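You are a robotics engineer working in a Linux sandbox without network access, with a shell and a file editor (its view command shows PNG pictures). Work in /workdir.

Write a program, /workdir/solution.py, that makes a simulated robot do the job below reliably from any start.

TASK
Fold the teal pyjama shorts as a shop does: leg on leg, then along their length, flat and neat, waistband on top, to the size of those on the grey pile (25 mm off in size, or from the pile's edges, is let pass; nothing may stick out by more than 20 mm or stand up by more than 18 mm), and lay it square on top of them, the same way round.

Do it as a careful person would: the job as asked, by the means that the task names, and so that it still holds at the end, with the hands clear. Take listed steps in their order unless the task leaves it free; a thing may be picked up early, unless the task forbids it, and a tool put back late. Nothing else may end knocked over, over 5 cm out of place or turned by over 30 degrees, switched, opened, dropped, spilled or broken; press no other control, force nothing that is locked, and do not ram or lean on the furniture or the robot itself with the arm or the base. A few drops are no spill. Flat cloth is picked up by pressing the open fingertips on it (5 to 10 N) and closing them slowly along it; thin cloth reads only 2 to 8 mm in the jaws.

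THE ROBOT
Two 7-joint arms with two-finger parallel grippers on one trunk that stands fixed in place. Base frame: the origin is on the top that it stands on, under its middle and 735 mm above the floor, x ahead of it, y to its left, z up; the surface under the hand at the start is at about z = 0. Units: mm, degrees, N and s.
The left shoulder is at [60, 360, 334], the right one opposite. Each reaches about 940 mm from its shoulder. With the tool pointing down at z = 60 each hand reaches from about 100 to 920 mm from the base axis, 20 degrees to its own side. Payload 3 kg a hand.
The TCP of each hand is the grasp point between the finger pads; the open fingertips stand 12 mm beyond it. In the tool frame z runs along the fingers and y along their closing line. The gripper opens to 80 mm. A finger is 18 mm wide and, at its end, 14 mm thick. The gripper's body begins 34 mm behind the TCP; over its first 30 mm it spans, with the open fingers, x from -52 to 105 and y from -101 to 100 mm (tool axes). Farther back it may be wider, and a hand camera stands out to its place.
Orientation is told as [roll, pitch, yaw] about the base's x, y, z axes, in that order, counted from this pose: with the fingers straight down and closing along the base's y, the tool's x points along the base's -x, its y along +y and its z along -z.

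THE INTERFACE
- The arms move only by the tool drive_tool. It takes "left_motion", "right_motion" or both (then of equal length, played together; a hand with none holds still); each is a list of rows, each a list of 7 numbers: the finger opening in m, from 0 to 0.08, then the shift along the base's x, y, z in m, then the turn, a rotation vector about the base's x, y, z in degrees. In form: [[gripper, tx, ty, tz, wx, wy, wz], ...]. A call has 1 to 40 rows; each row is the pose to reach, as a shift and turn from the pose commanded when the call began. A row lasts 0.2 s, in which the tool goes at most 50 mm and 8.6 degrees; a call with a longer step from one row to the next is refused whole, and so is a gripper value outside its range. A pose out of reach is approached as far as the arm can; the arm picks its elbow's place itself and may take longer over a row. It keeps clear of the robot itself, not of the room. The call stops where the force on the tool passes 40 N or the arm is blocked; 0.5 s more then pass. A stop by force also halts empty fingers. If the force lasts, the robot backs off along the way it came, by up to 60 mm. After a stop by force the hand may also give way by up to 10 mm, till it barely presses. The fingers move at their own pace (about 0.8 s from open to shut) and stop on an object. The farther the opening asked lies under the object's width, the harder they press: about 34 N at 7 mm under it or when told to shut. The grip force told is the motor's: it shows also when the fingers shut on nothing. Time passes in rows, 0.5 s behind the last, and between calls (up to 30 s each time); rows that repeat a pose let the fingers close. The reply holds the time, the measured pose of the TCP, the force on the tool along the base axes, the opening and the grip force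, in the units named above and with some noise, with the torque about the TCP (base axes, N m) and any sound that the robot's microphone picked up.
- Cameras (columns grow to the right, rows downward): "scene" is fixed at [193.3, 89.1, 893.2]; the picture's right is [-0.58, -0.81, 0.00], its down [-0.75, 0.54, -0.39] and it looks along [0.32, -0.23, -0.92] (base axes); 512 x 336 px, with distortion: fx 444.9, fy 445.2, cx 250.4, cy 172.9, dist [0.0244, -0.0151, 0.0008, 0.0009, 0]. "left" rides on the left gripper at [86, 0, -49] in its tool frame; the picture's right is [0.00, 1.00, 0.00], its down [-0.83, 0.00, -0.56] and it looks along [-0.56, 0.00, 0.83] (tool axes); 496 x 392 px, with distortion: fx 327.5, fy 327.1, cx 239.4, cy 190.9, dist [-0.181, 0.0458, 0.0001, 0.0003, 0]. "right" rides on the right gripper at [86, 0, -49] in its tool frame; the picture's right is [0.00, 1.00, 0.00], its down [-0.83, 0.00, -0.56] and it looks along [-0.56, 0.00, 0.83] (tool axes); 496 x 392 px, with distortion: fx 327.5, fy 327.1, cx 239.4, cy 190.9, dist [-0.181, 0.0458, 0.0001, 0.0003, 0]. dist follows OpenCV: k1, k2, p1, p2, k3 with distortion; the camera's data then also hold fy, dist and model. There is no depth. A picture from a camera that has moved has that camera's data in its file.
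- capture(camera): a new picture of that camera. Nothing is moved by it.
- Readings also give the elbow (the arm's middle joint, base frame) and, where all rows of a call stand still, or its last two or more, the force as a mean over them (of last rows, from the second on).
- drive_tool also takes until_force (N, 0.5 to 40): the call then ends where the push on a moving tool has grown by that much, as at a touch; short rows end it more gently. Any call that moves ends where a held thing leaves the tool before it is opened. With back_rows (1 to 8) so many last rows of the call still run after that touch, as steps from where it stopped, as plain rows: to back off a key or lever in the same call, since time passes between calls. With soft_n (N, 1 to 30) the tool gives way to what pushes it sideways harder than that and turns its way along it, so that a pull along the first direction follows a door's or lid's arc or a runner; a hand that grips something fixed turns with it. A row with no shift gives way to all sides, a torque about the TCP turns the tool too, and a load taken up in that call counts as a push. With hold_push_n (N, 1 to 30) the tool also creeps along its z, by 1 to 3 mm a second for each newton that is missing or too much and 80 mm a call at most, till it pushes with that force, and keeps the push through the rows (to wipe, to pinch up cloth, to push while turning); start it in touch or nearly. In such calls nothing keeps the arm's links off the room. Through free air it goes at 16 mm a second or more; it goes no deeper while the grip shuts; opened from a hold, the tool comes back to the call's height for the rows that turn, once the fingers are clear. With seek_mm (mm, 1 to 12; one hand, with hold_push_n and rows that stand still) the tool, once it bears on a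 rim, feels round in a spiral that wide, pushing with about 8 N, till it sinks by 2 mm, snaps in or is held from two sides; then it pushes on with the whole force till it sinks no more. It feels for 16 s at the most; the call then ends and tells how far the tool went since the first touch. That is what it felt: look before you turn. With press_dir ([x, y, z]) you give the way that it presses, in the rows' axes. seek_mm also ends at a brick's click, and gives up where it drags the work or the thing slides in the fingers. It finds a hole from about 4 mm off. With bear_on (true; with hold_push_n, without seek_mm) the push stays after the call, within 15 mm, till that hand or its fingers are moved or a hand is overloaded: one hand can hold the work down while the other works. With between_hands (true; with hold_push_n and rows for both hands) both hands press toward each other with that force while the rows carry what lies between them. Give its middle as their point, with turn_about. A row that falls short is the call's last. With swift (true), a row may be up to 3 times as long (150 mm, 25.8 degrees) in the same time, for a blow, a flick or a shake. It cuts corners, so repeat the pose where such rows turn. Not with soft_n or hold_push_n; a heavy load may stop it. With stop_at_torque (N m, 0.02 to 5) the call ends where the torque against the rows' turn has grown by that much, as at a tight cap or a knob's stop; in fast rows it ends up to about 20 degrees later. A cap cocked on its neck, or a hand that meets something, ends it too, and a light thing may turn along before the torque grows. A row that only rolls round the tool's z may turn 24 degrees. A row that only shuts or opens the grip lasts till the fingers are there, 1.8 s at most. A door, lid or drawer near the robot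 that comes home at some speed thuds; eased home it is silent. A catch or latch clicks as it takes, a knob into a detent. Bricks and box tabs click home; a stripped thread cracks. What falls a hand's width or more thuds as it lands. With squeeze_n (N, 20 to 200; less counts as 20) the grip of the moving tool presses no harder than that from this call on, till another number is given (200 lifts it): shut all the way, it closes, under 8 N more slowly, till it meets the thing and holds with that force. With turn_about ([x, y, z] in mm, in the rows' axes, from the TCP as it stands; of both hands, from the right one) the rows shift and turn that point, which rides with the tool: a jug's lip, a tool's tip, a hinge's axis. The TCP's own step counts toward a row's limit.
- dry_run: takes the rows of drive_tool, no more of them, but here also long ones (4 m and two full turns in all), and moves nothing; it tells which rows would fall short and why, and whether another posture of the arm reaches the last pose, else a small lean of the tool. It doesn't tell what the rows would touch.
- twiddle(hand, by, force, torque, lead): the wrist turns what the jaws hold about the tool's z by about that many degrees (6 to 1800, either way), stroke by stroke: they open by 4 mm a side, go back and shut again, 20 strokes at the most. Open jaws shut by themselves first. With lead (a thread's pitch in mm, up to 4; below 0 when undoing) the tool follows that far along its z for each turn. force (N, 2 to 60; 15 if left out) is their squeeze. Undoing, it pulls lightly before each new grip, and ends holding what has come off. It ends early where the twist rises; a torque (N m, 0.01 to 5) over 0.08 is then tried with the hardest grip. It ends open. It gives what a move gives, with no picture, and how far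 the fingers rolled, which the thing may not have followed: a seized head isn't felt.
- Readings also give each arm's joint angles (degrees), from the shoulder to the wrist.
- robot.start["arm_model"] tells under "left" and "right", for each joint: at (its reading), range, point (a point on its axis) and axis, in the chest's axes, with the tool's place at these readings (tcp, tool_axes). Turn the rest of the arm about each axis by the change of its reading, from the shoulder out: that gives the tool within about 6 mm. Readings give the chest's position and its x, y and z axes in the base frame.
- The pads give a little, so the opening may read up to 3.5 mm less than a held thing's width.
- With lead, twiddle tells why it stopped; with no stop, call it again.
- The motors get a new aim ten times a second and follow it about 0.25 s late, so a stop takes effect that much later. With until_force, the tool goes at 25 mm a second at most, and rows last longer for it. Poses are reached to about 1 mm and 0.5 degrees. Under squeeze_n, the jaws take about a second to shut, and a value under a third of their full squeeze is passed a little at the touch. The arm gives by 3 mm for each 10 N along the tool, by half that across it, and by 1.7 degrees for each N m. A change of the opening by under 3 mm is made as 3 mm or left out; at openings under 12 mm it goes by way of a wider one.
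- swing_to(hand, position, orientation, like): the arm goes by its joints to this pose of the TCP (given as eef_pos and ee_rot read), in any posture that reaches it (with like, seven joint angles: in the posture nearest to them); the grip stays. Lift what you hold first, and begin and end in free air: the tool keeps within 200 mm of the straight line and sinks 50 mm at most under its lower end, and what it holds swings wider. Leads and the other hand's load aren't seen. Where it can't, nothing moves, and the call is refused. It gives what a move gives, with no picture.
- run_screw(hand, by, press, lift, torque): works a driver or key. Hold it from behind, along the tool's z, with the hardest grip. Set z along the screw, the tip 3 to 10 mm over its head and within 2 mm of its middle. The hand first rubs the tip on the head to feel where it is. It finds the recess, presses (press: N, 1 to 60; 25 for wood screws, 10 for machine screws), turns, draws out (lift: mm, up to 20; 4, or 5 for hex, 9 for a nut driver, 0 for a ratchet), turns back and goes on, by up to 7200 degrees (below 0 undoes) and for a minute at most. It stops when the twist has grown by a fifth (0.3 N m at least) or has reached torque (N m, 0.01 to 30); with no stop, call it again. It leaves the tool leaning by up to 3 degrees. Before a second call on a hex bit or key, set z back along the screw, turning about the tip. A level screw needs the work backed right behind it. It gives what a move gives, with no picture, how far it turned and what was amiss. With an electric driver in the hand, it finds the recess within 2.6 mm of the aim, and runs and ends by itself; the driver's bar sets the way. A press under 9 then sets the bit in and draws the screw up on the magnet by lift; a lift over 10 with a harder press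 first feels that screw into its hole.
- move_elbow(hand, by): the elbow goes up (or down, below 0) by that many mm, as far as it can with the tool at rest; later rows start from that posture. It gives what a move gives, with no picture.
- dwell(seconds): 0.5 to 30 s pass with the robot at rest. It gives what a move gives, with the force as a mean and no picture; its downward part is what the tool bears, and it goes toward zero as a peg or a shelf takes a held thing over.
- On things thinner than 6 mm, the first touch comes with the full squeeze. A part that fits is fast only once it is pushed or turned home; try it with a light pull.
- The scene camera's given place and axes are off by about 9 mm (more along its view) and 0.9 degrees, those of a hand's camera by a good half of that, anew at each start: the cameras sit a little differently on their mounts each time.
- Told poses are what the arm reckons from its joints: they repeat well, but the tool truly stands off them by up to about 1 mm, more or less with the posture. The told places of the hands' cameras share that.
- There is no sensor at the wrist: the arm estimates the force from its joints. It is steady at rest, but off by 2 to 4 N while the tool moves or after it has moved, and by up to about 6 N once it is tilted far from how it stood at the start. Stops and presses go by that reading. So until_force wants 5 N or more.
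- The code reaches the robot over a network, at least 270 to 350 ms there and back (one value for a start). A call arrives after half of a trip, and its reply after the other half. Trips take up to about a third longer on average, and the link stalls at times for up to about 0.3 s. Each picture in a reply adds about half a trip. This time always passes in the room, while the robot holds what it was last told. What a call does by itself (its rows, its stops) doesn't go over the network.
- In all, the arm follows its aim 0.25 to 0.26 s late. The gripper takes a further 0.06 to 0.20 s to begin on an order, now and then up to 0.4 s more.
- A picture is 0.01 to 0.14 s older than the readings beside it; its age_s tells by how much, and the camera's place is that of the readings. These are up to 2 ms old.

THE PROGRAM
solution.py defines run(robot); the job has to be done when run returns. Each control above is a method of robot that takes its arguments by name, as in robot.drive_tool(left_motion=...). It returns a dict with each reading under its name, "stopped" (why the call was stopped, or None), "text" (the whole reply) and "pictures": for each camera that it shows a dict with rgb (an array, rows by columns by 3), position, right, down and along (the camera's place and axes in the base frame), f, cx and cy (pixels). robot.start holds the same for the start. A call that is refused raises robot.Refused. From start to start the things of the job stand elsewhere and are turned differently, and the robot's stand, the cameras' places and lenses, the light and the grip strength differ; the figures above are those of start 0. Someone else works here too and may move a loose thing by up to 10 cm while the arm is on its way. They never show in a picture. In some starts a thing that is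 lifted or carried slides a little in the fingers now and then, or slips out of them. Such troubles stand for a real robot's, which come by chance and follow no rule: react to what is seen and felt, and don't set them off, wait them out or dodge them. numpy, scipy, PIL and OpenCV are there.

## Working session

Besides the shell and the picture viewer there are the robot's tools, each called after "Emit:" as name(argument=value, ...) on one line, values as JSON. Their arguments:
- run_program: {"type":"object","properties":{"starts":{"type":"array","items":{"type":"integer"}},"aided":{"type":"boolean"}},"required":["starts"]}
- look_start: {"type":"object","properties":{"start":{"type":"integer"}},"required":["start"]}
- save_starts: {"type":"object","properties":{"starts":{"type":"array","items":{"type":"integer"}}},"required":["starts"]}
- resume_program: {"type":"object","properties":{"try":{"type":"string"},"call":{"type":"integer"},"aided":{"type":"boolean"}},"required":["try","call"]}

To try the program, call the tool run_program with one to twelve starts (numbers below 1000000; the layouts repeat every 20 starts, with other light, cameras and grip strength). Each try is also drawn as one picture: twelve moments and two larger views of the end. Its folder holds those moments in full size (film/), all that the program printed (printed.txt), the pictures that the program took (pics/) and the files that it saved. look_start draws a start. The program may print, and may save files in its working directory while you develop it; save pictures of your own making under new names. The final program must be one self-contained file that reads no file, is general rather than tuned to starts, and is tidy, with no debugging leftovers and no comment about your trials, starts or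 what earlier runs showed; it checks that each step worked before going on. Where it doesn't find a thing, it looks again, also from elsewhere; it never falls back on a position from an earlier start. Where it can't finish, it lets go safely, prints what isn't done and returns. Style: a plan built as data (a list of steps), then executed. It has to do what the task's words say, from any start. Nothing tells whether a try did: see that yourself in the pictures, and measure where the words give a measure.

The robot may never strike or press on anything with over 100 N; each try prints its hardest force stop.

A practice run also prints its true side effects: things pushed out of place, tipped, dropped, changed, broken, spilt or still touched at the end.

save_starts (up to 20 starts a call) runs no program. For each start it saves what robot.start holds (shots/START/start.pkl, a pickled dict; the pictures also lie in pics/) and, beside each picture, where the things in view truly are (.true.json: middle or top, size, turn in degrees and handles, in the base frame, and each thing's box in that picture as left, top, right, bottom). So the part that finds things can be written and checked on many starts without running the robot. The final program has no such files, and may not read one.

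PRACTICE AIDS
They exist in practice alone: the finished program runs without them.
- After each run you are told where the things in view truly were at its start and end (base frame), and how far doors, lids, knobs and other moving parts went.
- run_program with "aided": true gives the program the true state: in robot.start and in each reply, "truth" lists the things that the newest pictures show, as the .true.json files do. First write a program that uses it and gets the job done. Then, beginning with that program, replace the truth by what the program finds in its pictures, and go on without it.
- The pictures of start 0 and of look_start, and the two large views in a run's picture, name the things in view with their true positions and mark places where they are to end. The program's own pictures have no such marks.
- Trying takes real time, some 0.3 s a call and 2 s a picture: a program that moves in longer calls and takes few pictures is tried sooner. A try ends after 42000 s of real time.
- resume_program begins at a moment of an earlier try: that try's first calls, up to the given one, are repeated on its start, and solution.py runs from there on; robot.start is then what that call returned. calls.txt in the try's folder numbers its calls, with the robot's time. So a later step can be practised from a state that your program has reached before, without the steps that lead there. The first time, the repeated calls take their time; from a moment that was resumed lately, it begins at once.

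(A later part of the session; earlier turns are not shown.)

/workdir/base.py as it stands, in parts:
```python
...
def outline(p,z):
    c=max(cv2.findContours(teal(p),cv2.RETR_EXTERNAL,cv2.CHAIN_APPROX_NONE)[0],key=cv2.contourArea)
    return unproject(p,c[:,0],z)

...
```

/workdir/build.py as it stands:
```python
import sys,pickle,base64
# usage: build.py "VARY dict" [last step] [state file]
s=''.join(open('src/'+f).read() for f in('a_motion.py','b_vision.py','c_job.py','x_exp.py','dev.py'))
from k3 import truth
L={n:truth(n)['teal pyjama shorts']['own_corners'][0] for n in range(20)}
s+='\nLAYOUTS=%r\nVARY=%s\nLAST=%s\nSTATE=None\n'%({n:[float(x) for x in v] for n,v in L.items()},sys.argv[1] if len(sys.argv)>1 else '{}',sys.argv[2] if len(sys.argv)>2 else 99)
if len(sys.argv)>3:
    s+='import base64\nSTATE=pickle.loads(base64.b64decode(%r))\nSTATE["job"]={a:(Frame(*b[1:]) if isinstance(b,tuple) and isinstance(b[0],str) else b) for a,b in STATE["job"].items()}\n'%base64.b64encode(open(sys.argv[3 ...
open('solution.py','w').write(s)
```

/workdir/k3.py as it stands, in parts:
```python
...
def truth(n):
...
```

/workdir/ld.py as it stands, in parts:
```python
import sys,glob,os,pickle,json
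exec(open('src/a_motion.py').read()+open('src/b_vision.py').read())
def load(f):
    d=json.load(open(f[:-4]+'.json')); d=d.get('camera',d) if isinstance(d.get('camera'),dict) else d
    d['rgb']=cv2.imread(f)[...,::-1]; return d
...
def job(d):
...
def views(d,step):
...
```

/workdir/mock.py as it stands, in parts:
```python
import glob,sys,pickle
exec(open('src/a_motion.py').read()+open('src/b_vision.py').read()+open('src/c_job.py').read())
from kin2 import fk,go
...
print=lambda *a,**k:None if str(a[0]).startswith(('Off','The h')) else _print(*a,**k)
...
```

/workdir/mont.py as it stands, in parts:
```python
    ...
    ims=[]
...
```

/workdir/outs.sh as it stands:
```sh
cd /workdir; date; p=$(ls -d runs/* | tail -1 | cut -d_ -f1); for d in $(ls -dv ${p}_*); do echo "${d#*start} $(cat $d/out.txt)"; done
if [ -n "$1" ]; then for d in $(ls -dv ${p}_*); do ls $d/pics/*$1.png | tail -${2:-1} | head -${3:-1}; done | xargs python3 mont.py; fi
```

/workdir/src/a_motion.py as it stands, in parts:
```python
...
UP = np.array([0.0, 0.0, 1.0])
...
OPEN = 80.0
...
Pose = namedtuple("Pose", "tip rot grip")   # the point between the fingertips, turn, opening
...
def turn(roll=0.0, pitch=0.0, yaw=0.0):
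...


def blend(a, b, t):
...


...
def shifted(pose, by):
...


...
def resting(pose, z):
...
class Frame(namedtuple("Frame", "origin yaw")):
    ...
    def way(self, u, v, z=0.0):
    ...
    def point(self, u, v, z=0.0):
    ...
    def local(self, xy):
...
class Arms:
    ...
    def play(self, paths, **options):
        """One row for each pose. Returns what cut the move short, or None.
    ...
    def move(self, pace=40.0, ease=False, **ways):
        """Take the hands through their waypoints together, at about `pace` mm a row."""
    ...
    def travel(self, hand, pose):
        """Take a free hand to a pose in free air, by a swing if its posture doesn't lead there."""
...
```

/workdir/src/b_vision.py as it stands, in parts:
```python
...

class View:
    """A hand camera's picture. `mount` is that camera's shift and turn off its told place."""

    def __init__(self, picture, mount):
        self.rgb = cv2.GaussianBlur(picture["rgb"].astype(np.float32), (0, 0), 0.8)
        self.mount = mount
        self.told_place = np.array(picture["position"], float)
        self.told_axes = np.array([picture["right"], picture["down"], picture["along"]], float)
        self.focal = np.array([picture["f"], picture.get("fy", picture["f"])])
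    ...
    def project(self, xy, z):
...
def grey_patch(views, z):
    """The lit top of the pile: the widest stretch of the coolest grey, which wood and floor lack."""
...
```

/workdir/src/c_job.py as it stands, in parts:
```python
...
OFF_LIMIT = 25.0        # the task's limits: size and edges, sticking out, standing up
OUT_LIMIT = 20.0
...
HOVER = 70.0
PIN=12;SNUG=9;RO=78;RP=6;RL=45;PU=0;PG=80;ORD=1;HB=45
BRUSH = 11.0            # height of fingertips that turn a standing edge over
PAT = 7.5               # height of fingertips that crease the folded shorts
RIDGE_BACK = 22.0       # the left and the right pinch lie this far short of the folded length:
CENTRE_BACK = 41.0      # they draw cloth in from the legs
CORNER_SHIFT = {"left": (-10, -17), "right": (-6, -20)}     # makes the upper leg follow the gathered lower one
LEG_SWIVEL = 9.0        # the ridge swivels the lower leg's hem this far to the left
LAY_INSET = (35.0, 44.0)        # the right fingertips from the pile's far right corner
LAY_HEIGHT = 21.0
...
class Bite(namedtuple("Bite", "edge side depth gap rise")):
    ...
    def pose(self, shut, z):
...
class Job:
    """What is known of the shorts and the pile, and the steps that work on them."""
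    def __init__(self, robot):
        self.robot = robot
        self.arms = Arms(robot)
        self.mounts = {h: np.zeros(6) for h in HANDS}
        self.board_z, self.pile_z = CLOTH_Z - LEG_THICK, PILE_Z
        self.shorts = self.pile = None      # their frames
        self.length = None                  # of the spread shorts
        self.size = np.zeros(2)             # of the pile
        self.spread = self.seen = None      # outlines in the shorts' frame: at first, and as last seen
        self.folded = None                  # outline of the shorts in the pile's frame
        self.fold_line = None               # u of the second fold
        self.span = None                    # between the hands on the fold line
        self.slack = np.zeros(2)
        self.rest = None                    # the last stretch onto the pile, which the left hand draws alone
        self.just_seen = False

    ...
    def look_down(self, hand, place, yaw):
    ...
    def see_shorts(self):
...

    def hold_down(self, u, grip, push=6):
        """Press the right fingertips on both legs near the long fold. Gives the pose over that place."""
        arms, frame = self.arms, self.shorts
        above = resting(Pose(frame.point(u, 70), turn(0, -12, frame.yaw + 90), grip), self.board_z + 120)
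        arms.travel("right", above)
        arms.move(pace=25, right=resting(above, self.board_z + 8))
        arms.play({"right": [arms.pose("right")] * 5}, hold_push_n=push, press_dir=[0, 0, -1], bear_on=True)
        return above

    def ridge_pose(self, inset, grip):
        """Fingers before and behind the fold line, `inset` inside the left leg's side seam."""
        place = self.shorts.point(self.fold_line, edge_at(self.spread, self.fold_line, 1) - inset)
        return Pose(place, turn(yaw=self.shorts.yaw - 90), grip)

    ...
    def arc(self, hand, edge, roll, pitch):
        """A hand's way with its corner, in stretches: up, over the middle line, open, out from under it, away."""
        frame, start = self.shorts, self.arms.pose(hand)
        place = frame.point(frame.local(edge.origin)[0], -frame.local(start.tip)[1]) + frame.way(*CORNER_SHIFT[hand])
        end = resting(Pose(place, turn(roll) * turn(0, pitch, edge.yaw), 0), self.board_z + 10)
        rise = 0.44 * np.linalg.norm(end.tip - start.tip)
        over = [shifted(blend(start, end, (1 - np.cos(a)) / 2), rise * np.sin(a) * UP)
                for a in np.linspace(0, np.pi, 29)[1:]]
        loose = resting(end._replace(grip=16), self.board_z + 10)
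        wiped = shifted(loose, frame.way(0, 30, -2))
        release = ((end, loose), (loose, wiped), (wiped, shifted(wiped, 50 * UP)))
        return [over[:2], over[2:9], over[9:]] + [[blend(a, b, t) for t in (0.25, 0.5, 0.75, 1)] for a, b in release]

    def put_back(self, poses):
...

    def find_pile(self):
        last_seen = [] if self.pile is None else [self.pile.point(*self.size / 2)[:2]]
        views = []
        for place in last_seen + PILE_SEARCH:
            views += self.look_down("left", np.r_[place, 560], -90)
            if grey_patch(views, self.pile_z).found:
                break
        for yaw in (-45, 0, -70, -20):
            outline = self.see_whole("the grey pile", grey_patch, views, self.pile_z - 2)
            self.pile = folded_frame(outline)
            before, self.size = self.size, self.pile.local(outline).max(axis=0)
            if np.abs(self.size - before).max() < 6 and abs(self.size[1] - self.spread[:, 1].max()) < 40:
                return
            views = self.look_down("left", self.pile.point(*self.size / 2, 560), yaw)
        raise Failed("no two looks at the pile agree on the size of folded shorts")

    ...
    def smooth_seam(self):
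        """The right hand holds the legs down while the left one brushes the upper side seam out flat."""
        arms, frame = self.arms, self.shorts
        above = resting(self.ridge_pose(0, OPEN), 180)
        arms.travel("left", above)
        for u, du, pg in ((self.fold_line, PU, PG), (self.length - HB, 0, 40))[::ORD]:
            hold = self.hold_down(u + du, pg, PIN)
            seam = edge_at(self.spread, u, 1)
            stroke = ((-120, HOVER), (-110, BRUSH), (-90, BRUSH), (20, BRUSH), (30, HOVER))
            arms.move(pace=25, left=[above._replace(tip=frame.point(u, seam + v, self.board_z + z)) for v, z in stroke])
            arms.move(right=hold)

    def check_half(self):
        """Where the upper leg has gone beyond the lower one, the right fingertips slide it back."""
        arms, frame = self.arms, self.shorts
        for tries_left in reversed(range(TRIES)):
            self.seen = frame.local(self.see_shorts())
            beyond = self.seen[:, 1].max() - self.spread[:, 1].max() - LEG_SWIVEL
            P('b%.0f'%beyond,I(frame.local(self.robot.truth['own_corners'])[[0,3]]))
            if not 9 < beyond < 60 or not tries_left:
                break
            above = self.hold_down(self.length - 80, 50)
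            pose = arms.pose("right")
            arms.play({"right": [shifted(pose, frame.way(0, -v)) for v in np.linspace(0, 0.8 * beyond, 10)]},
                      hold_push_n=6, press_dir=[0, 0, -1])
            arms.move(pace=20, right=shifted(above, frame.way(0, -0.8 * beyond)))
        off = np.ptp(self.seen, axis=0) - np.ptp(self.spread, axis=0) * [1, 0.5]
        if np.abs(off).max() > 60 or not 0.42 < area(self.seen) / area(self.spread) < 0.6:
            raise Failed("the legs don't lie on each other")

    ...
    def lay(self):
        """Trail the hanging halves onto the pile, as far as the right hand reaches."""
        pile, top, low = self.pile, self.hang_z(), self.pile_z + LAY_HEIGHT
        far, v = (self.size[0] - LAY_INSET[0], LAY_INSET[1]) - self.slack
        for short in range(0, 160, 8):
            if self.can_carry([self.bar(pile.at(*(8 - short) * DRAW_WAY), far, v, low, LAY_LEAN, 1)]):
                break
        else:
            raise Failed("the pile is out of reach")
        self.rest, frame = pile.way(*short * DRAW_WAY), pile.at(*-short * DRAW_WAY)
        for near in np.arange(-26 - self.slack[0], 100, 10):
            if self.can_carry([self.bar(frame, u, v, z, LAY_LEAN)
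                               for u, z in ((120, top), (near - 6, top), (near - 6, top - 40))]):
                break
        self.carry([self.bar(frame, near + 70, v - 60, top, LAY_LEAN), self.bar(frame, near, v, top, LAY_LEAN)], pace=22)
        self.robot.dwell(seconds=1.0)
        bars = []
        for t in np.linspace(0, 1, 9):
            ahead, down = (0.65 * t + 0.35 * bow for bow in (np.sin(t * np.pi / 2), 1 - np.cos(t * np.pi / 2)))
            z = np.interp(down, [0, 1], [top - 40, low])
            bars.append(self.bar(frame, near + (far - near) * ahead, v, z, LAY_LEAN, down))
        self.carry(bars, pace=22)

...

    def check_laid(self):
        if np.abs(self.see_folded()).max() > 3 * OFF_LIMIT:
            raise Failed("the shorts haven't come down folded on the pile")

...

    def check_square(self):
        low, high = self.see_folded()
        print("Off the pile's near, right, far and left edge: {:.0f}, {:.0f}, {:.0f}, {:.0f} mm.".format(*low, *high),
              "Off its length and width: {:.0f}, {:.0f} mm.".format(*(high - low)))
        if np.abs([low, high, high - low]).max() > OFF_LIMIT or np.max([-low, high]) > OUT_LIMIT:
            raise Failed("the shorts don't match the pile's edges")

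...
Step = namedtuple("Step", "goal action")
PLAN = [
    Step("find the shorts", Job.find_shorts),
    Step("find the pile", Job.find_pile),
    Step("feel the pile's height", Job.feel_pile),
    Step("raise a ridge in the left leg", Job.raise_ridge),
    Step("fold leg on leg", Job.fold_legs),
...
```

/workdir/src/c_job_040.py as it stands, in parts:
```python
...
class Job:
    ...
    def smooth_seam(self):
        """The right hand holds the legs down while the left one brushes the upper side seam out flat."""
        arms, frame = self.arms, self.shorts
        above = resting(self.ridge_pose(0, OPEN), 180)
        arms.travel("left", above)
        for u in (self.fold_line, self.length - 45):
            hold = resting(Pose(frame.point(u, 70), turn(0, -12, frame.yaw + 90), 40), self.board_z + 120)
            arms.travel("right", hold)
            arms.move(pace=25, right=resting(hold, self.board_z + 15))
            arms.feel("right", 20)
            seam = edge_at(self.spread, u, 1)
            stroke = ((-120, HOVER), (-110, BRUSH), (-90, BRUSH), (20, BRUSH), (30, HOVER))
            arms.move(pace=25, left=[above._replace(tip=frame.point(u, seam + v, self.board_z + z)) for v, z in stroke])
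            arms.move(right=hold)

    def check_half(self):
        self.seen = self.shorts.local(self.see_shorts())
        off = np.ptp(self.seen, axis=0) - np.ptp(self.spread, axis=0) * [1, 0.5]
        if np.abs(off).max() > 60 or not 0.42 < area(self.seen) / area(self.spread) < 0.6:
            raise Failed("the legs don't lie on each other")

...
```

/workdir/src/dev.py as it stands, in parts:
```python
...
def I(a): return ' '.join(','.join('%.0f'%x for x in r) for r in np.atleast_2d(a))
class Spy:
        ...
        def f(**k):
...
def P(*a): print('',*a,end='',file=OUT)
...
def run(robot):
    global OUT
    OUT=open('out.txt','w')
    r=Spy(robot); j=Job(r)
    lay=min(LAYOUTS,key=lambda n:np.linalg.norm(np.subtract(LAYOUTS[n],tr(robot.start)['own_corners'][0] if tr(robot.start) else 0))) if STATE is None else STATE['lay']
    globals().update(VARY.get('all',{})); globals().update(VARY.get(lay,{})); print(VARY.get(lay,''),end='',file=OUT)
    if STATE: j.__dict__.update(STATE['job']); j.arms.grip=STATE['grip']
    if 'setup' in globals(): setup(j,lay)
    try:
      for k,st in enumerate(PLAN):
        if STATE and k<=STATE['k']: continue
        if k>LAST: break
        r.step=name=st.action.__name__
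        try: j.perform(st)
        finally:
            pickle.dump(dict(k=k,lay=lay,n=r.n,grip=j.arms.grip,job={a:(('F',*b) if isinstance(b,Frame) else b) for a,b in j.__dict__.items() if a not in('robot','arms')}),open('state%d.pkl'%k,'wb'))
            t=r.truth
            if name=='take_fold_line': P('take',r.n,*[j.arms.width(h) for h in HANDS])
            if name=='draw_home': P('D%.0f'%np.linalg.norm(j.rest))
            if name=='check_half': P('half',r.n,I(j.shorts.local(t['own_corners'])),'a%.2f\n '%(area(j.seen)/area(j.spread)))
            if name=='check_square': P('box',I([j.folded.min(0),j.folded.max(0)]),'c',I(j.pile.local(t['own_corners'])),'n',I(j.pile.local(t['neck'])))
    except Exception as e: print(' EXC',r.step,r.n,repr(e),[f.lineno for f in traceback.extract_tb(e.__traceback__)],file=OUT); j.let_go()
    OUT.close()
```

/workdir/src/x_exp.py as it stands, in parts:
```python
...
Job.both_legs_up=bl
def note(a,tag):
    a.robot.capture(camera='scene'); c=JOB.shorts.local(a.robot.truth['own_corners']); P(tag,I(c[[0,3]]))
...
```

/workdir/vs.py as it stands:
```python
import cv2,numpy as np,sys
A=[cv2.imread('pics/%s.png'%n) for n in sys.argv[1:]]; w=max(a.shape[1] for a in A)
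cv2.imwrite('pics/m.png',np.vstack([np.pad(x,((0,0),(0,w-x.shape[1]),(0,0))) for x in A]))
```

```bash
cd /workdir && bash outs.sh | grep -v '^ $'; Z=0.62 python3 top.py check_half -1
```

```text
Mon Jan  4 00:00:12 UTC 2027
80 {'ORD': -1, 'PU': 35} nip 3.4 sl 40+19/35 sc 7.3 2.7 s 444,352 -7,187 s 444,353 -7,188 b26 444,353 -7,188 b18 445,348 -6,187 b18 445,348 -6,187 half 102 445,348 437,328 18,208 -6,187 a0.48
81 {'PU': 35} nip 2.6 sl 27+16/38 sc 8.8 2.2 s 449,332 -7,189 s 446,349 -7,191 b22 446,349 -7,191 b17 449,343 -7,191 b17 449,343 -7,191 half 110 449,343 450,321 16,207 -7,191 a0.49
83 {'PG': 40, 'PU': -25} nip 3.0 sl 34+20/45 sc 2.5 1.8 s 432,315 -3,182 s 430,341 -4,183 b14 430,341 -4,183 b8 434,335 -3,183 half 93 434,335 444,326 17,209 -3,183 a0.47
85 {'PU': 35, 'HB': 70} nip 4.8 sl 40+15/35 sc 9.2 7.8 s 461,322 -7,186 s 455,334 -7,186 b7 455,333 -7,186 half 78 455,333 438,328 15,206 -7,186 a0.48
86 {'ORD': -1, 'HB': 70} nip 3.2 sl 42+16/39 sc 8.6 2.2 s 441,344 -9,192 s 436,347 -8,194 b19 436,347 -8,194 b16 438,343 -8,194 b16 438,343 -8,194 half 102 438,343 435,328 15,209 -8,194 a0.47
87 {'PG': 40, 'PU': -25} nip 7.2 sl 40+16/39 sc 8.4 2.4 s 457,313 -9,181 s 459,325 -9,183 b3 459,325 -9,183 half 82 459,325 435,326 16,206 -9,183 a0.48
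88 {} nip 3.9 sl 42+16/42 sc 8.4 2.5 s 458,321 -7,182 s 452,336 -8,183 b15 452,336 -8,183 b9 455,327 -6,182 b9 455,326 -6,182 half 104 455,326 433,330 16,206 -6,182 a0.47
89 {'PG': 40, 'PU': -25} nip 2.8 sl 29+18/41 sc 2.5 2.2 s 451,337 -11,186 s 444,356 -11,191 b27 444,356 -11,191 b22 447,350 -11,191 b22 448,349 -11,191 half 102 448,349 450,310 17,209 -11,191 a0.49
90 {} nip 8.8 sl 23+19/36 sc 2.6 2.0 s 441,335 -6,183 s 440,348 -6,185 b23 440,348 -6,185 b18 442,344 -6,185 b16 444,341 -6,185 half 102 444,341 455,319 19,209 -6,185 a0.47
91 {} nip 3.4 sl 39+19/36 sc 8.2 3.7 s 453,336 -10,183 s 450,343 -10,184 b18 450,343 -10,184 b9 453,335 -10,184 b8 453,334 -9,184 half 102 453,334 437,328 17,208 -9,184 a0.48
92 {'ORD': -1} nip 5.6 sl 39+17/38 sc 3.6 2.2 s 442,331 -7,186 s 433,336 -6,188 b15 433,336 -6,188 b11 439,330 -6,188 b11 439,330 -6,188 half 103 439,330 436,326 16,207 -6,188 a0.46
94 {'ORD': -1} nip 8.0 sl 24+17/34 sc 2.4 2.4 s 456,329 -7,185 s 456,329 -7,186 b9 456,329 -7,186 half 81 456,329 449,322 17,209 -7,186 a0.49
```

View /workdir/pics/m.png

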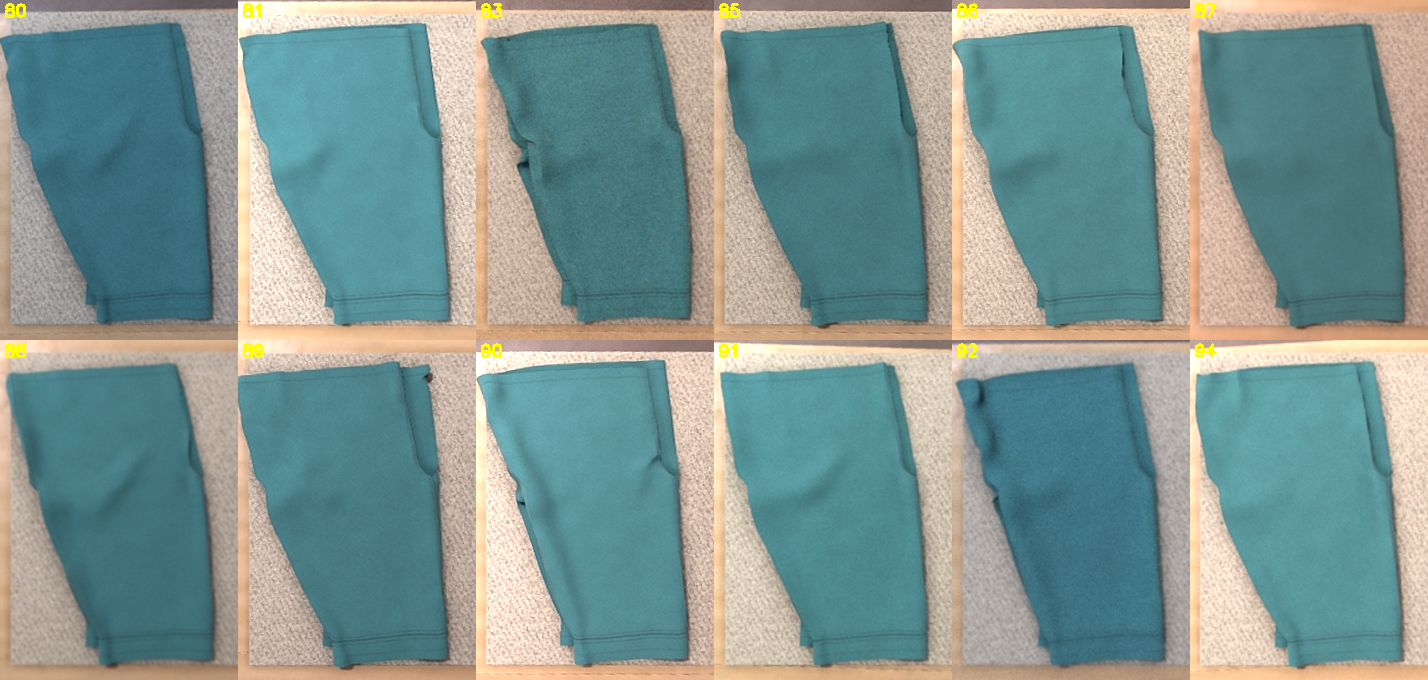

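```bash
cd /workdir && cat > so.py <<'E'
exec(open('ld.py').read())
for d in sum((runs(p) for p in sys.argv[1:]),[]):
    J=job(d)
    if J['folded'] is None: continue
    p=grey_patch(views(d,'find_pile')[-1:],J['pile_z']-2); o=J['pile'].local(p.outline).astype('f4'); f=J['folded']; r=[]
    for c in (o,cv2.convexHull(o)[:,0]):
        dd=np.array([-cv2.pointPolygonTest(c,tuple(map(float,q)),True) for q in f[::3]]); r.append('%.0f@%.0f,%.0f'%(dd.max(),*f[::3][dd.argmax()]))
    print(d[5:].replace('_start',':'),*r,end=' | ')
E
python3 so.py 041 042
```

```text
041:60 19@49,226 16@73,320 | 041:61 30@36,230 18@292,276 | 041:63 25@25,223 16@99,326 | 041:64 18@280,294 18@280,294 | 041:65 10@284,43 10@284,43 | 041:66 17@17,213 16@116,328 | 041:67 22@48,227 20@295,111 | 041:70 16@54,231 13@70,311 | 041:71 29@21,225 16@94,326 | 041:76 19@296,89 19@296,98 | 041:78 27@105,336 27@102,336 | 041:79 25@46,234 22@52,302 | 042:84 28@42,230 22@60,311 | 042:86 17@53,227 15@96,328 | 042:88 37@28,234 32@271,319 | 042:90 19@52,231 16@96,330 | 042:91 26@44,231 20@95,332 | 042:93 13@289,65 13@289,68 | 042:94 26@44,235 18@109,330 | 042:95 24@45,228 14@54,288 | 042:97 12@273,295 12@273,295 | 
```

```bash
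cd /workdir && cat > fin.py <<'E'
# usage: fin.py batch[,batch] -> end views with the pile's outline
exec(open('ld.py').read())
sc=float(os.environ.get('Z',0.75)); ims=[]
for d in sum((runs(p) for p in sys.argv[1].split(',')),[]):
    J=job(d); n=d.split('start')[1]
    if J['folded'] is None or os.environ.get('S') and n not in os.environ['S'].split(','): continue
    F=J['pile']; o=J['outline'] if 'outline' in J else F.local(grey_patch(views(d,'find_pile')[-1:],J['pile_z']-2).outline)
    v=(views(d,'check_square') or views(d,'check_laid'))[-1]; u1,v1=312,348
    U,V=np.meshgrid(np.arange(u1,-28,-1/sc),np.arange(v1,-28,-1/sc),indexing='ij')
    m=cv2.remap(v.rgb[...,::-1].copy(),v.project(F.origin+U[...,None]*F.way(1,0)[:2]+V[...,None]*F.way(0,1)[:2],42).astype('f4'),None,cv2.INTER_CUBIC)
    m=np.clip((2*m-cv2.GaussianBlur(m,(0,0),1.5))*150/np.median(m[...,1]),0,255).astype('u1')
    cv2.polylines(m,[(([u1,v1]-o)[:,::-1]*sc).astype('i4')],True,(0,0,255),1)
    ims.append(cv2.putText(m,n,(4,16),0,.55,(255,0,0),2))
cols=min(len(ims),1500//ims[0].shape[1]); cols=-(-len(ims)//-(-len(ims)//cols))
while len(ims)%cols: ims.append(ims[0]*0)
cv2.imwrite('pics/m.png',np.vstack([np.hstack(ims[i:i+cols]) for i in range(0,len(ims),cols)]))
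E
S=60,70,76,67,79,84,93,95,97,90 python3 fin.py 041,042
```

```text
(no output)
```

View /workdir/pics/m.png

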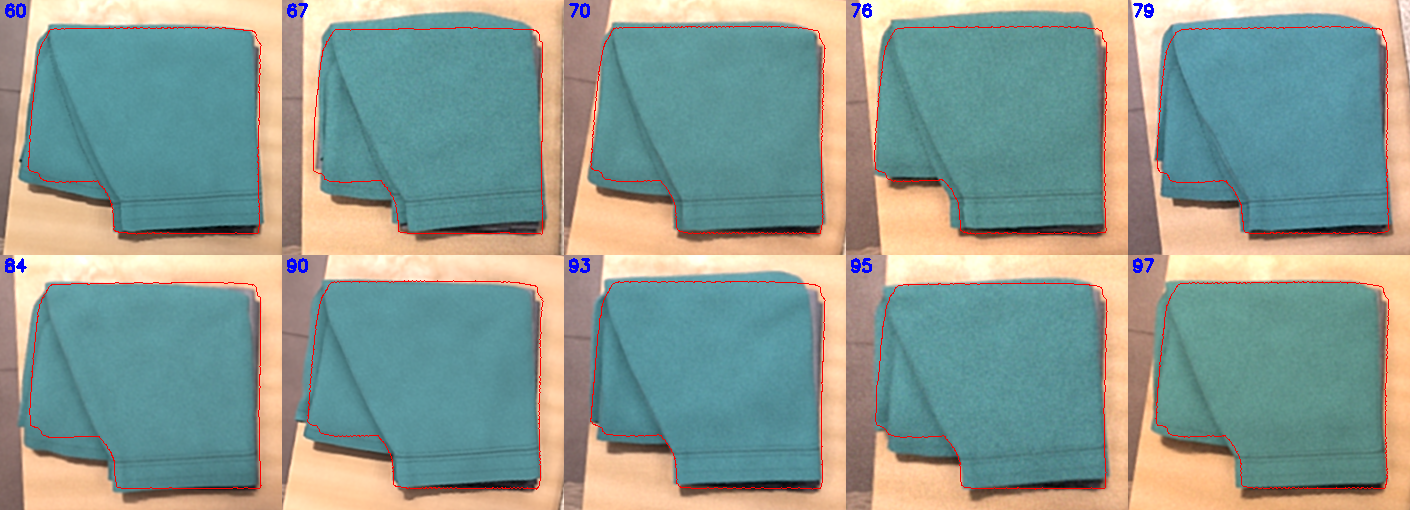

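```bash
cd /workdir && python3 - <<'E'
s=open('src/c_job.py').read()
def rep(a,b):
    global s
    assert s.count(a)==1,a
    s=s.replace(a,b)
a=s.index('        """Where the upper leg has gone beyond'); b=s.index("        off = np.ptp(self.seen")
s=s[:a]+"        self.seen = self.shorts.local(self.see_shorts())\n"+s[b:]
a=s.index("    def hold_down"); b=s.index("    def ridge_pose"); s=s[:a]+s[b:]
rep("LEG_SWIVEL = 9.0        # the ridge swivels the lower leg's hem this far to the left\n","")
rep("for u, du, pg in ((self.fold_line, PU, PG), (self.length - HB, 0, 40))[::ORD]:","for u in (self.fold_line, self.length - 45):")
rep("            hold = self.hold_down(u + du, pg, PIN)\n",'''            hold = resting(Pose(frame.point(u, 70), turn(0, -12, frame.yaw + 90), 40), self.board_z + 120)
            arms.travel("right", hold)
            arms.move(pace=25, right=resting(hold, self.board_z + 8))
            arms.play({"right": [arms.pose("right")] * 5}, hold_push_n=12, press_dir=[0, 0, -1], bear_on=True)
''')
rep("PIN=12;SNUG=9;RO=78;RP=6;RL=45;PU=0;PG=80;ORD=1;HB=45","SNUG=9;RO=78;RP=6;RL=38")
rep('''        wiped = shifted(loose, frame.way(0, 30, -2))
        release = ((end, loose), (loose, wiped), (wiped, shifted(wiped, 50 * UP)))
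        return [over[:2], over[2:9], over[9:]] + [[blend(a, b, t) for t in (0.25, 0.5, 0.75, 1)] for a, b in release]
''','''        wipe = [shifted(loose, frame.way(0, v, z)) for v, z in WIPE]
        return [over[:2], over[2:9], over[9:], [blend(end, loose, t) for t in (0.25, 0.5, 0.75, 1)],
                wipe, [shifted(wipe[-1], z * UP) for z in (10, 22, 36, 50)]]
''')
rep("open, out from under it, away","open, over the freed edge, away")
rep("LAY_INSET = (35.0, 44.0)","WIPE = [(0, 5), (1, 10), (5, 12), (11, 12), (17, 11), (22, 8), (26, 4), (29, 0), (31, -3)]  # v, z: tips a freed edge over\nLAY_INSET = (32.0, 42.0)")
rep("RIDGE_BACK = 22.0","RIDGE_BACK = 16.0"); rep("CENTRE_BACK = 41.0","CENTRE_BACK = 33.0")
rep('{"left": (-10, -17), "right": (-6, -20)}','{"left": (-10, -22), "right": (-6, -21)}')
rep("for short in range(0, 160, 8)","for short in range(32, 160, 8)")
rep('''            before, self.size = self.size, self.pile.local(outline).max(axis=0)
''','''            self.shape = self.pile.local(outline)
            before, self.size = self.size, self.shape.max(axis=0)
''')
rep('''        self.folded = None                  # outline of the shorts in the pile's frame
''','''        self.shape = self.folded = None     # outlines in the pile's frame: its own, and that of the shorts on it
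''')
rep('''        print("Off the pile's near, right, far and left edge: {:.0f}, {:.0f}, {:.0f}, {:.0f} mm.".format(*low, *high),
              "Off its length and width: {:.0f}, {:.0f} mm.".format(*(high - low)))
        if np.abs([low, high, high - low]).max() > OFF_LIMIT or np.max([-low, high]) > OUT_LIMIT:
''','''        out = overhang(self.folded, self.shape)
        print("Off the pile's near, right, far and left edge: {:.0f}, {:.0f}, {:.0f}, {:.0f} mm.".format(*low, *high),
              "Off its length and width: {:.0f}, {:.0f} mm. Sticking out: {:.0f} mm.".format(*(high - low), out))
        if np.abs([low, high, high - low]).max() > OFF_LIMIT or out > OUT_LIMIT:
''')
open('src/c_job.py','w').write(s)
s=open('src/b_vision.py').read()
rep("class View:",'''def overhang(outline, under):
    """How far an outline reaches beyond another one."""
    under = under.astype(np.float32)
    return max(-cv2.pointPolygonTest(under, point, True) for point in outline[::3].tolist())


class View:''')
open('src/b_vision.py','w').write(s)
s=open('src/x_exp.py').read()
s=s[:s.index("def note")]+'''
_ss=Job.smooth_seam
def smooth_seam(j):
    j.arms.travel("left", resting(j.ridge_pose(0, OPEN), 180))
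    j.look_down("left", j.shorts.point(j.length / 2, 200, 480), -90); P('o',I(j.shorts.local(j.robot.truth['own_corners'])[[0,3]])); _ss(j)
PLAN[5]=Step('s',smooth_seam)
'''
open('src/x_exp.py','w').write(s)
E
sed -i "s/P('box',I(\[j.folded.min(0),j.folded.max(0)\]),'c'/P('c'/" src/dev.py; sed -i "s/J\['outline'\] if 'outline' in J/J['shape'] if 'shape' in J/" fin.py
python3 build.py "{k:dict(CORNER_SHIFT={'left':(-10,-15),'right':(-6,-17)}) for k in (0,8,9,10,12,14)}"; python3 mock.py "[0,16]" | tail -3
```

```text
pat_edges       | l err 0 ey 428 lim j4 0 j6 4
check_flat      | l err 0 ey 468 lim j4 1 j6 26 | r err 0 ey 291 lim j6 0 j6 -33
check_square    | l err 0 ey 461 lim j4 8 j6 52
```

Emit:
run_program(starts=[80,88,89,90,92,94,81,83,86,91,96,98], aided=true)

```text
start 80: the program ran to its end; ended at 84 s after 51 calls; force stops 0; side effects: none; picture: runs/045_start80/film.png
truly, at the start (base frame, mm): teal pyjama shorts middle [464.0, -69.0, 10.0], its own corners (two of the hem, then the upper outer ends) [[696.0, -391.0, 13.0], [708.0, 244.0, 13.0], [227.0, 135.0, 14.0], [219.0, -258.0, 18.0]], the middle of its top edge [222.0, -64.0, 9.0], 100% lying open; folded grey shorts middle [507.0, 490.0, 24.0], turned 97.0 degrees; folded grey shorts middle [514.0, 488.0, 8.0], turned 95.0 degrees; pressing board middle [462.0, -69.0, 4.0], turned 89.0 degrees
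truly, at the end (base frame, mm): teal pyjama shorts middle [464.0, -64.0, 10.0], its own corners (two of the hem, then the upper outer ends) [[691.0, -381.0, 17.0], [678.0, 253.0, 16.0], [237.0, 141.0, 11.0], [223.0, -252.0, 18.0]], the middle of its top edge [226.0, -59.0, 9.0], 98% lying open; pressing board middle [462.0, -69.0, 4.0], turned 89.0 degrees

start 88: the program ran to its end; ended at 96 s after 53 calls; force stops 0; side effects: none; picture: runs/045_start88/film.png
truly, at the start (base frame, mm): teal pyjama shorts middle [431.0, -106.0, 10.0], its own corners (two of the hem, then the upper outer ends) [[663.0, -428.0, 13.0], [676.0, 206.0, 13.0], [194.0, 97.0, 14.0], [187.0, -296.0, 18.0]], the middle of its top edge [190.0, -102.0, 9.0], 100% lying open; pressing board middle [430.0, -106.0, 4.0], turned 89.0 degrees; folded grey shorts middle [518.0, 451.0, 24.0], turned 89.0 degrees; folded grey shorts middle [526.0, 450.0, 8.0], turned 86.0 degrees
truly, at the end (base frame, mm): teal pyjama shorts middle [430.0, -102.0, 10.0], its own corners (two of the hem, then the upper outer ends) [[660.0, -414.0, 19.0], [643.0, 216.0, 16.0], [202.0, 102.0, 11.0], [191.0, -290.0, 18.0]], the middle of its top edge [192.0, -98.0, 9.0], 98% lying open; pressing board middle [430.0, -106.0, 4.0], turned 89.0 degrees

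start 89: the program ran to its end; ended at 84 s after 54 calls; force stops 0; side effects: none; picture: runs/045_start89/film.png
truly, at the start (base frame, mm): teal pyjama shorts middle [437.0, -50.0, 10.0], its own corners (two of the hem, then the upper outer ends) [[679.0, -364.0, 13.0], [671.0, 270.0, 13.0], [193.0, 146.0, 14.0], [199.0, -248.0, 18.0]], the middle of its top edge [195.0, -53.0, 9.0], 100% lying open; folded grey shorts middle [502.0, 503.0, 24.0], turned 98.0 degrees; folded grey shorts middle [508.0, 500.0, 8.0], turned 96.0 degrees; pressing board middle [435.0, -50.0, 4.0], turned 91.0 degrees
truly, at the end (base frame, mm): teal pyjama shorts middle [437.0, -44.0, 10.0], its own corners (two of the hem, then the upper outer ends) [[672.0, -354.0, 17.0], [640.0, 278.0, 16.0], [203.0, 153.0, 11.0], [203.0, -237.0, 19.0]], the middle of its top edge [199.0, -47.0, 9.0], 97% lying open; pressing board middle [435.0, -50.0, 4.0], turned 91.0 degrees

start 90: the program ran to its end; ended at 90 s after 52 calls; force stops 0; side effects: none; picture: runs/045_start90/film.png
truly, at the start (base frame, mm): teal pyjama shorts middle [469.0, -49.0, 10.0], its own corners (two of the hem, then the upper outer ends) [[707.0, -367.0, 13.0], [708.0, 268.0, 13.0], [228.0, 150.0, 14.0], [228.0, -243.0, 18.0]], the middle of its top edge [227.0, -48.0, 9.0], 100% lying open; folded grey shorts middle [504.0, 504.0, 24.0], turned 101.0 degrees; pressing board middle [467.0, -49.0, 4.0], turned 90.0 degrees; folded grey shorts middle [510.0, 500.0, 8.0], turned 98.0 degrees
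truly, at the end (base frame, mm): teal pyjama shorts middle [469.0, -44.0, 10.0], its own corners (two of the hem, then the upper outer ends) [[703.0, -354.0, 19.0], [679.0, 276.0, 15.0], [238.0, 156.0, 11.0], [232.0, -236.0, 18.0]], the middle of its top edge [231.0, -43.0, 9.0], 98% lying open; pressing board middle [467.0, -49.0, 4.0], turned 90.0 degrees

start 92: the program ran to its end; ended at 89 s after 51 calls; force stops 0; side effects: none; picture: runs/045_start92/film.png
truly, at the start (base frame, mm): teal pyjama shorts middle [452.0, -59.0, 10.0], its own corners (two of the hem, then the upper outer ends) [[688.0, -378.0, 13.0], [692.0, 256.0, 13.0], [212.0, 141.0, 14.0], [210.0, -252.0, 18.0]], the middle of its top edge [210.0, -58.0, 9.0], 100% lying open; pressing board middle [450.0, -59.0, 4.0], turned 90.0 degrees; folded grey shorts middle [509.0, 495.0, 24.0], turned 97.0 degrees; folded grey shorts middle [515.0, 493.0, 8.0], turned 95.0 degrees
truly, at the end (base frame, mm): teal pyjama shorts middle [451.0, -55.0, 10.0], its own corners (two of the hem, then the upper outer ends) [[685.0, -366.0, 21.0], [660.0, 265.0, 17.0], [220.0, 146.0, 11.0], [213.0, -243.0, 19.0]], the middle of its top edge [213.0, -54.0, 9.0], 98% lying open; pressing board middle [450.0, -59.0, 4.0], turned 90.0 degrees

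start 94: the program ran to its end; ended at 96 s after 55 calls; force stops 0; side effects: none; picture: runs/045_start94/film.png
truly, at the start (base frame, mm): teal pyjama shorts middle [443.0, -54.0, 10.0], its own corners (two of the hem, then the upper outer ends) [[661.0, -386.0, 13.0], [700.0, 248.0, 13.0], [214.0, 159.0, 14.0], [190.0, -234.0, 18.0]], the middle of its top edge [201.0, -39.0, 9.0], 100% lying open; pressing board middle [441.0, -54.0, 4.0], turned 86.0 degrees; folded grey shorts middle [532.0, 526.0, 24.0], turned 92.0 degrees; folded grey shorts middle [540.0, 527.0, 8.0], turned 90.0 degrees
truly, at the end (base frame, mm): teal pyjama shorts middle [442.0, -50.0, 10.0], its own corners (two of the hem, then the upper outer ends) [[657.0, -373.0, 20.0], [667.0, 260.0, 17.0], [222.0, 163.0, 11.0], [195.0, -226.0, 18.0]], the middle of its top edge [204.0, -36.0, 9.0], 98% lying open; pressing board middle [441.0, -54.0, 4.0], turned 86.0 degrees

start 81: the program ran to its end; ended at 100 s after 58 calls; force stops 0; side effects: none; picture: runs/045_start81/film.png
truly, at the start (base frame, mm): teal pyjama shorts middle [448.0, -98.0, 10.0], its own corners (two of the hem, then the upper outer ends) [[686.0, -416.0, 13.0], [686.0, 219.0, 13.0], [207.0, 101.0, 14.0], [207.0, -293.0, 18.0]], the middle of its top edge [206.0, -98.0, 9.0], 100% lying open; pressing board middle [446.0, -98.0, 4.0], turned 90.0 degrees
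truly, at the end (base frame, mm): teal pyjama shorts middle [446.0, -95.0, 10.0], its own corners (two of the hem, then the upper outer ends) [[681.0, -405.0, 9.0], [652.0, 228.0, 16.0], [214.0, 104.0, 11.0], [211.0, -286.0, 19.0]], the middle of its top edge [208.0, -95.0, 9.0], 98% lying open; pressing board middle [446.0, -98.0, 4.0], turned 90.0 degrees

start 83: the program ran to its end; ended at 84 s after 51 calls; force stops 0; side effects: none; picture: runs/045_start83/film.png
truly, at the start (base frame, mm): teal pyjama shorts middle [416.0, -34.0, 10.0], its own corners (two of the hem, then the upper outer ends) [[656.0, -350.0, 13.0], [652.0, 284.0, 13.0], [173.0, 163.0, 14.0], [176.0, -231.0, 18.0]], the middle of its top edge [174.0, -36.0, 9.0], 100% lying open; pressing board middle [414.0, -34.0, 4.0], turned 90.0 degrees; folded grey shorts middle [467.0, 507.0, 24.0], turned 98.0 degrees; folded grey shorts middle [473.0, 504.0, 8.0], turned 96.0 degrees
truly, at the end (base frame, mm): teal pyjama shorts middle [415.0, -30.0, 10.0], its own corners (two of the hem, then the upper outer ends) [[648.0, -341.0, 11.0], [621.0, 293.0, 15.0], [183.0, 168.0, 11.0], [180.0, -222.0, 17.0]], the middle of its top edge [177.0, -32.0, 9.0], 98% lying open; pressing board middle [414.0, -34.0, 4.0], turned 90.0 degrees

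start 86: the program ran to its end; ended at 86 s after 51 calls; force stops 0; side effects: none; picture: runs/045_start86/film.png
truly, at the start (base frame, mm): teal pyjama shorts middle [462.0, -20.0, 10.0], its own corners (two of the hem, then the upper outer ends) [[700.0, -337.0, 13.0], [700.0, 297.0, 13.0], [220.0, 178.0, 14.0], [221.0, -215.0, 18.0]], the middle of its top edge [220.0, -20.0, 9.0], 100% lying open; pressing board middle [460.0, -20.0, 4.0], turned 90.0 degrees; folded grey shorts middle [496.0, 523.0, 24.0], turned 89.0 degrees; folded grey shorts middle [504.0, 523.0, 8.0], turned 87.0 degrees
truly, at the end (base frame, mm): teal pyjama shorts middle [461.0, -15.0, 10.0], its own corners (two of the hem, then the upper outer ends) [[697.0, -325.0, 12.0], [667.0, 307.0, 17.0], [229.0, 184.0, 11.0], [226.0, -207.0, 18.0]], the middle of its top edge [223.0, -16.0, 9.0], 97% lying open; pressing board middle [460.0, -20.0, 4.0], turned 90.0 degrees

start 91: the program ran to its end; ended at 87 s after 52 calls; force stops 0; side effects: none; picture: runs/045_start91/film.png
truly, at the start (base frame, mm): teal pyjama shorts middle [463.0, -47.0, 10.0], its own corners (two of the hem, then the upper outer ends) [[711.0, -357.0, 13.0], [691.0, 277.0, 13.0], [215.0, 144.0, 14.0], [228.0, -250.0, 18.0]], the middle of its top edge [221.0, -55.0, 9.0], 100% lying open; pressing board middle [461.0, -47.0, 4.0], turned 92.0 degrees; folded grey shorts middle [517.0, 510.0, 24.0], turned 87.0 degrees; folded grey shorts middle [525.0, 507.0, 8.0], turned 84.0 degrees
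truly, at the end (base frame, mm): teal pyjama shorts middle [461.0, -46.0, 10.0], its own corners (two of the hem, then the upper outer ends) [[707.0, -345.0, 16.0], [662.0, 280.0, 18.0], [216.0, 145.0, 12.0], [232.0, -244.0, 18.0]], the middle of its top edge [221.0, -55.0, 9.0], 99% lying open; pressing board middle [461.0, -47.0, 4.0], turned 92.0 degrees

start 96: the program ran to its end; ended at 92 s after 60 calls; force stops 0; side effects: none; picture: runs/045_start96/film.png
truly, at the start (base frame, mm): teal pyjama shorts middle [453.0, -169.0, 10.0], its own corners (two of the hem, then the upper outer ends) [[705.0, -476.0, 13.0], [677.0, 158.0, 13.0], [203.0, 18.0, 14.0], [221.0, -375.0, 18.0]], the middle of its top edge [212.0, -180.0, 9.0], 100% lying open; pressing board middle [451.0, -169.0, 4.0], turned 93.0 degrees; folded grey shorts middle [456.0, 402.0, 24.0], turned 86.0 degrees; folded grey shorts middle [464.0, 397.0, 8.0], turned 83.0 degrees
truly, at the end (base frame, mm): teal pyjama shorts middle [453.0, -165.0, 10.0], its own corners (two of the hem, then the upper outer ends) [[694.0, -463.0, 19.0], [648.0, 164.0, 17.0], [215.0, 25.0, 11.0], [225.0, -367.0, 19.0]], the middle of its top edge [216.0, -174.0, 9.0], 98% lying open; pressing board middle [451.0, -169.0, 4.0], turned 93.0 degrees

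start 98: the program ran to its end; ended at 92 s after 52 calls; force stops 0; side effects: none; picture: runs/045_start98/film.png
truly, at the start (base frame, mm): teal pyjama shorts middle [448.0, -61.0, 10.0], its own corners (two of the hem, then the upper outer ends) [[668.0, -391.0, 13.0], [704.0, 243.0, 13.0], [218.0, 151.0, 14.0], [197.0, -242.0, 18.0]], the middle of its top edge [207.0, -47.0, 9.0], 100% lying open; pressing board middle [446.0, -61.0, 4.0], turned 87.0 degrees; folded grey shorts middle [448.0, 497.0, 24.0], turned 95.0 degrees
truly, at the end (base frame, mm): teal pyjama shorts middle [448.0, -57.0, 10.0], its own corners (two of the hem, then the upper outer ends) [[663.0, -380.0, 17.0], [674.0, 252.0, 17.0], [230.0, 156.0, 11.0], [201.0, -234.0, 18.0]], the middle of its top edge [211.0, -43.0, 9.0], 98% lying open; pressing board middle [446.0, -61.0, 4.0], turned 87.0 degrees
```

```bash
cd /workdir && bash outs.sh | sed "s/{'CORNER_SHIFT.*}}/B/"; Z=0.62 python3 top.py smooth 0; cp pics/m.png pics/m1.png; Z=0.62 python3 top.py check_half 0; python3 vs.py m1 m
```

```text
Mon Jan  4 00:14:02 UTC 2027
80 B nip 2.7 sl 30+10/38 sc 8.4 2.1 EXC fold_legs 47 Refused('the rows must be a list of 1 to 40 entries') [961, 858, 722, 120, 927, 68, 54]
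81  nip 2.6 sl 34+8/37 sc 8.8 2.6 EXC fold_legs 54 Refused('the rows must be a list of 1 to 40 entries') [961, 858, 722, 120, 927, 68, 54]
83  nip 2.8 sl 31+10/37 sc 7.8 3.9 EXC fold_legs 47 Refused('the rows must be a list of 1 to 40 entries') [961, 858, 722, 120, 927, 68, 54]
86  nip 2.9 sl 33+9/38 sc 8.3 1.4 EXC fold_legs 47 Refused('the rows must be a list of 1 to 40 entries') [961, 858, 722, 120, 927, 68, 54]
88 B nip 3.9 sl 33+8/37 sc 7.8 2.2 EXC fold_legs 49 Refused('the rows must be a list of 1 to 40 entries') [961, 858, 722, 120, 927, 68, 54]
89 B nip 6.2 sl 31+10/35 sc 8.1 2.2 EXC fold_legs 50 Refused('the rows must be a list of 1 to 40 entries') [961, 858, 722, 120, 927, 68, 54]
90 B nip 7.2 sl 29+10/34 sc 8.1 2.4 EXC fold_legs 48 Refused('the rows must be a list of 1 to 40 entries') [961, 858, 722, 120, 927, 68, 54]
91  nip 2.0 sl 29+2/30 sc 8.2 2.0 EXC fold_legs 48 Refused('the rows must be a list of 1 to 40 entries') [961, 858, 722, 120, 927, 68, 54]
92 B nip 3.8 sl 32+8/38 sc 7.9 2.3 EXC fold_legs 47 Refused('the rows must be a list of 1 to 40 entries') [961, 858, 722, 120, 927, 68, 54]
94 B nip 2.8 sl 34+8/38 sc 8.0 2.4 EXC fold_legs 51 Refused('the rows must be a list of 1 to 40 entries') [961, 858, 722, 120, 927, 68, 54]
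96  nip 9.8 sl 29+12/34 sc 2.6 2.4 EXC fold_legs 56 Refused('the rows must be a list of 1 to 40 entries') [961, 858, 722, 120, 927, 68, 54]
  REACH 59 fold_legs 
left hand row 4 (row 4: the arm would meet the other arm; short by 43.0 
98  nip 2.9 sl 30+12/39 sc 8.1 2.3 EXC fold_legs 48 Refused('the rows must be a list of 1 to 40 entries') [961, 858, 722, 120, 927, 68, 54]Traceback (most recent call last):
  File "/workdir/top.py", line 25, in <module>
    cols=min(len(ims),1500//ims[0].shape[1])
                            ~~~^^^
IndexError: list index out of range
Traceback (most recent call last):
  File "/workdir/top.py", line 25, in <module>
    cols=min(len(ims),1500//ims[0].shape[1])
                            ~~~^^^
IndexError: list index out of range
```

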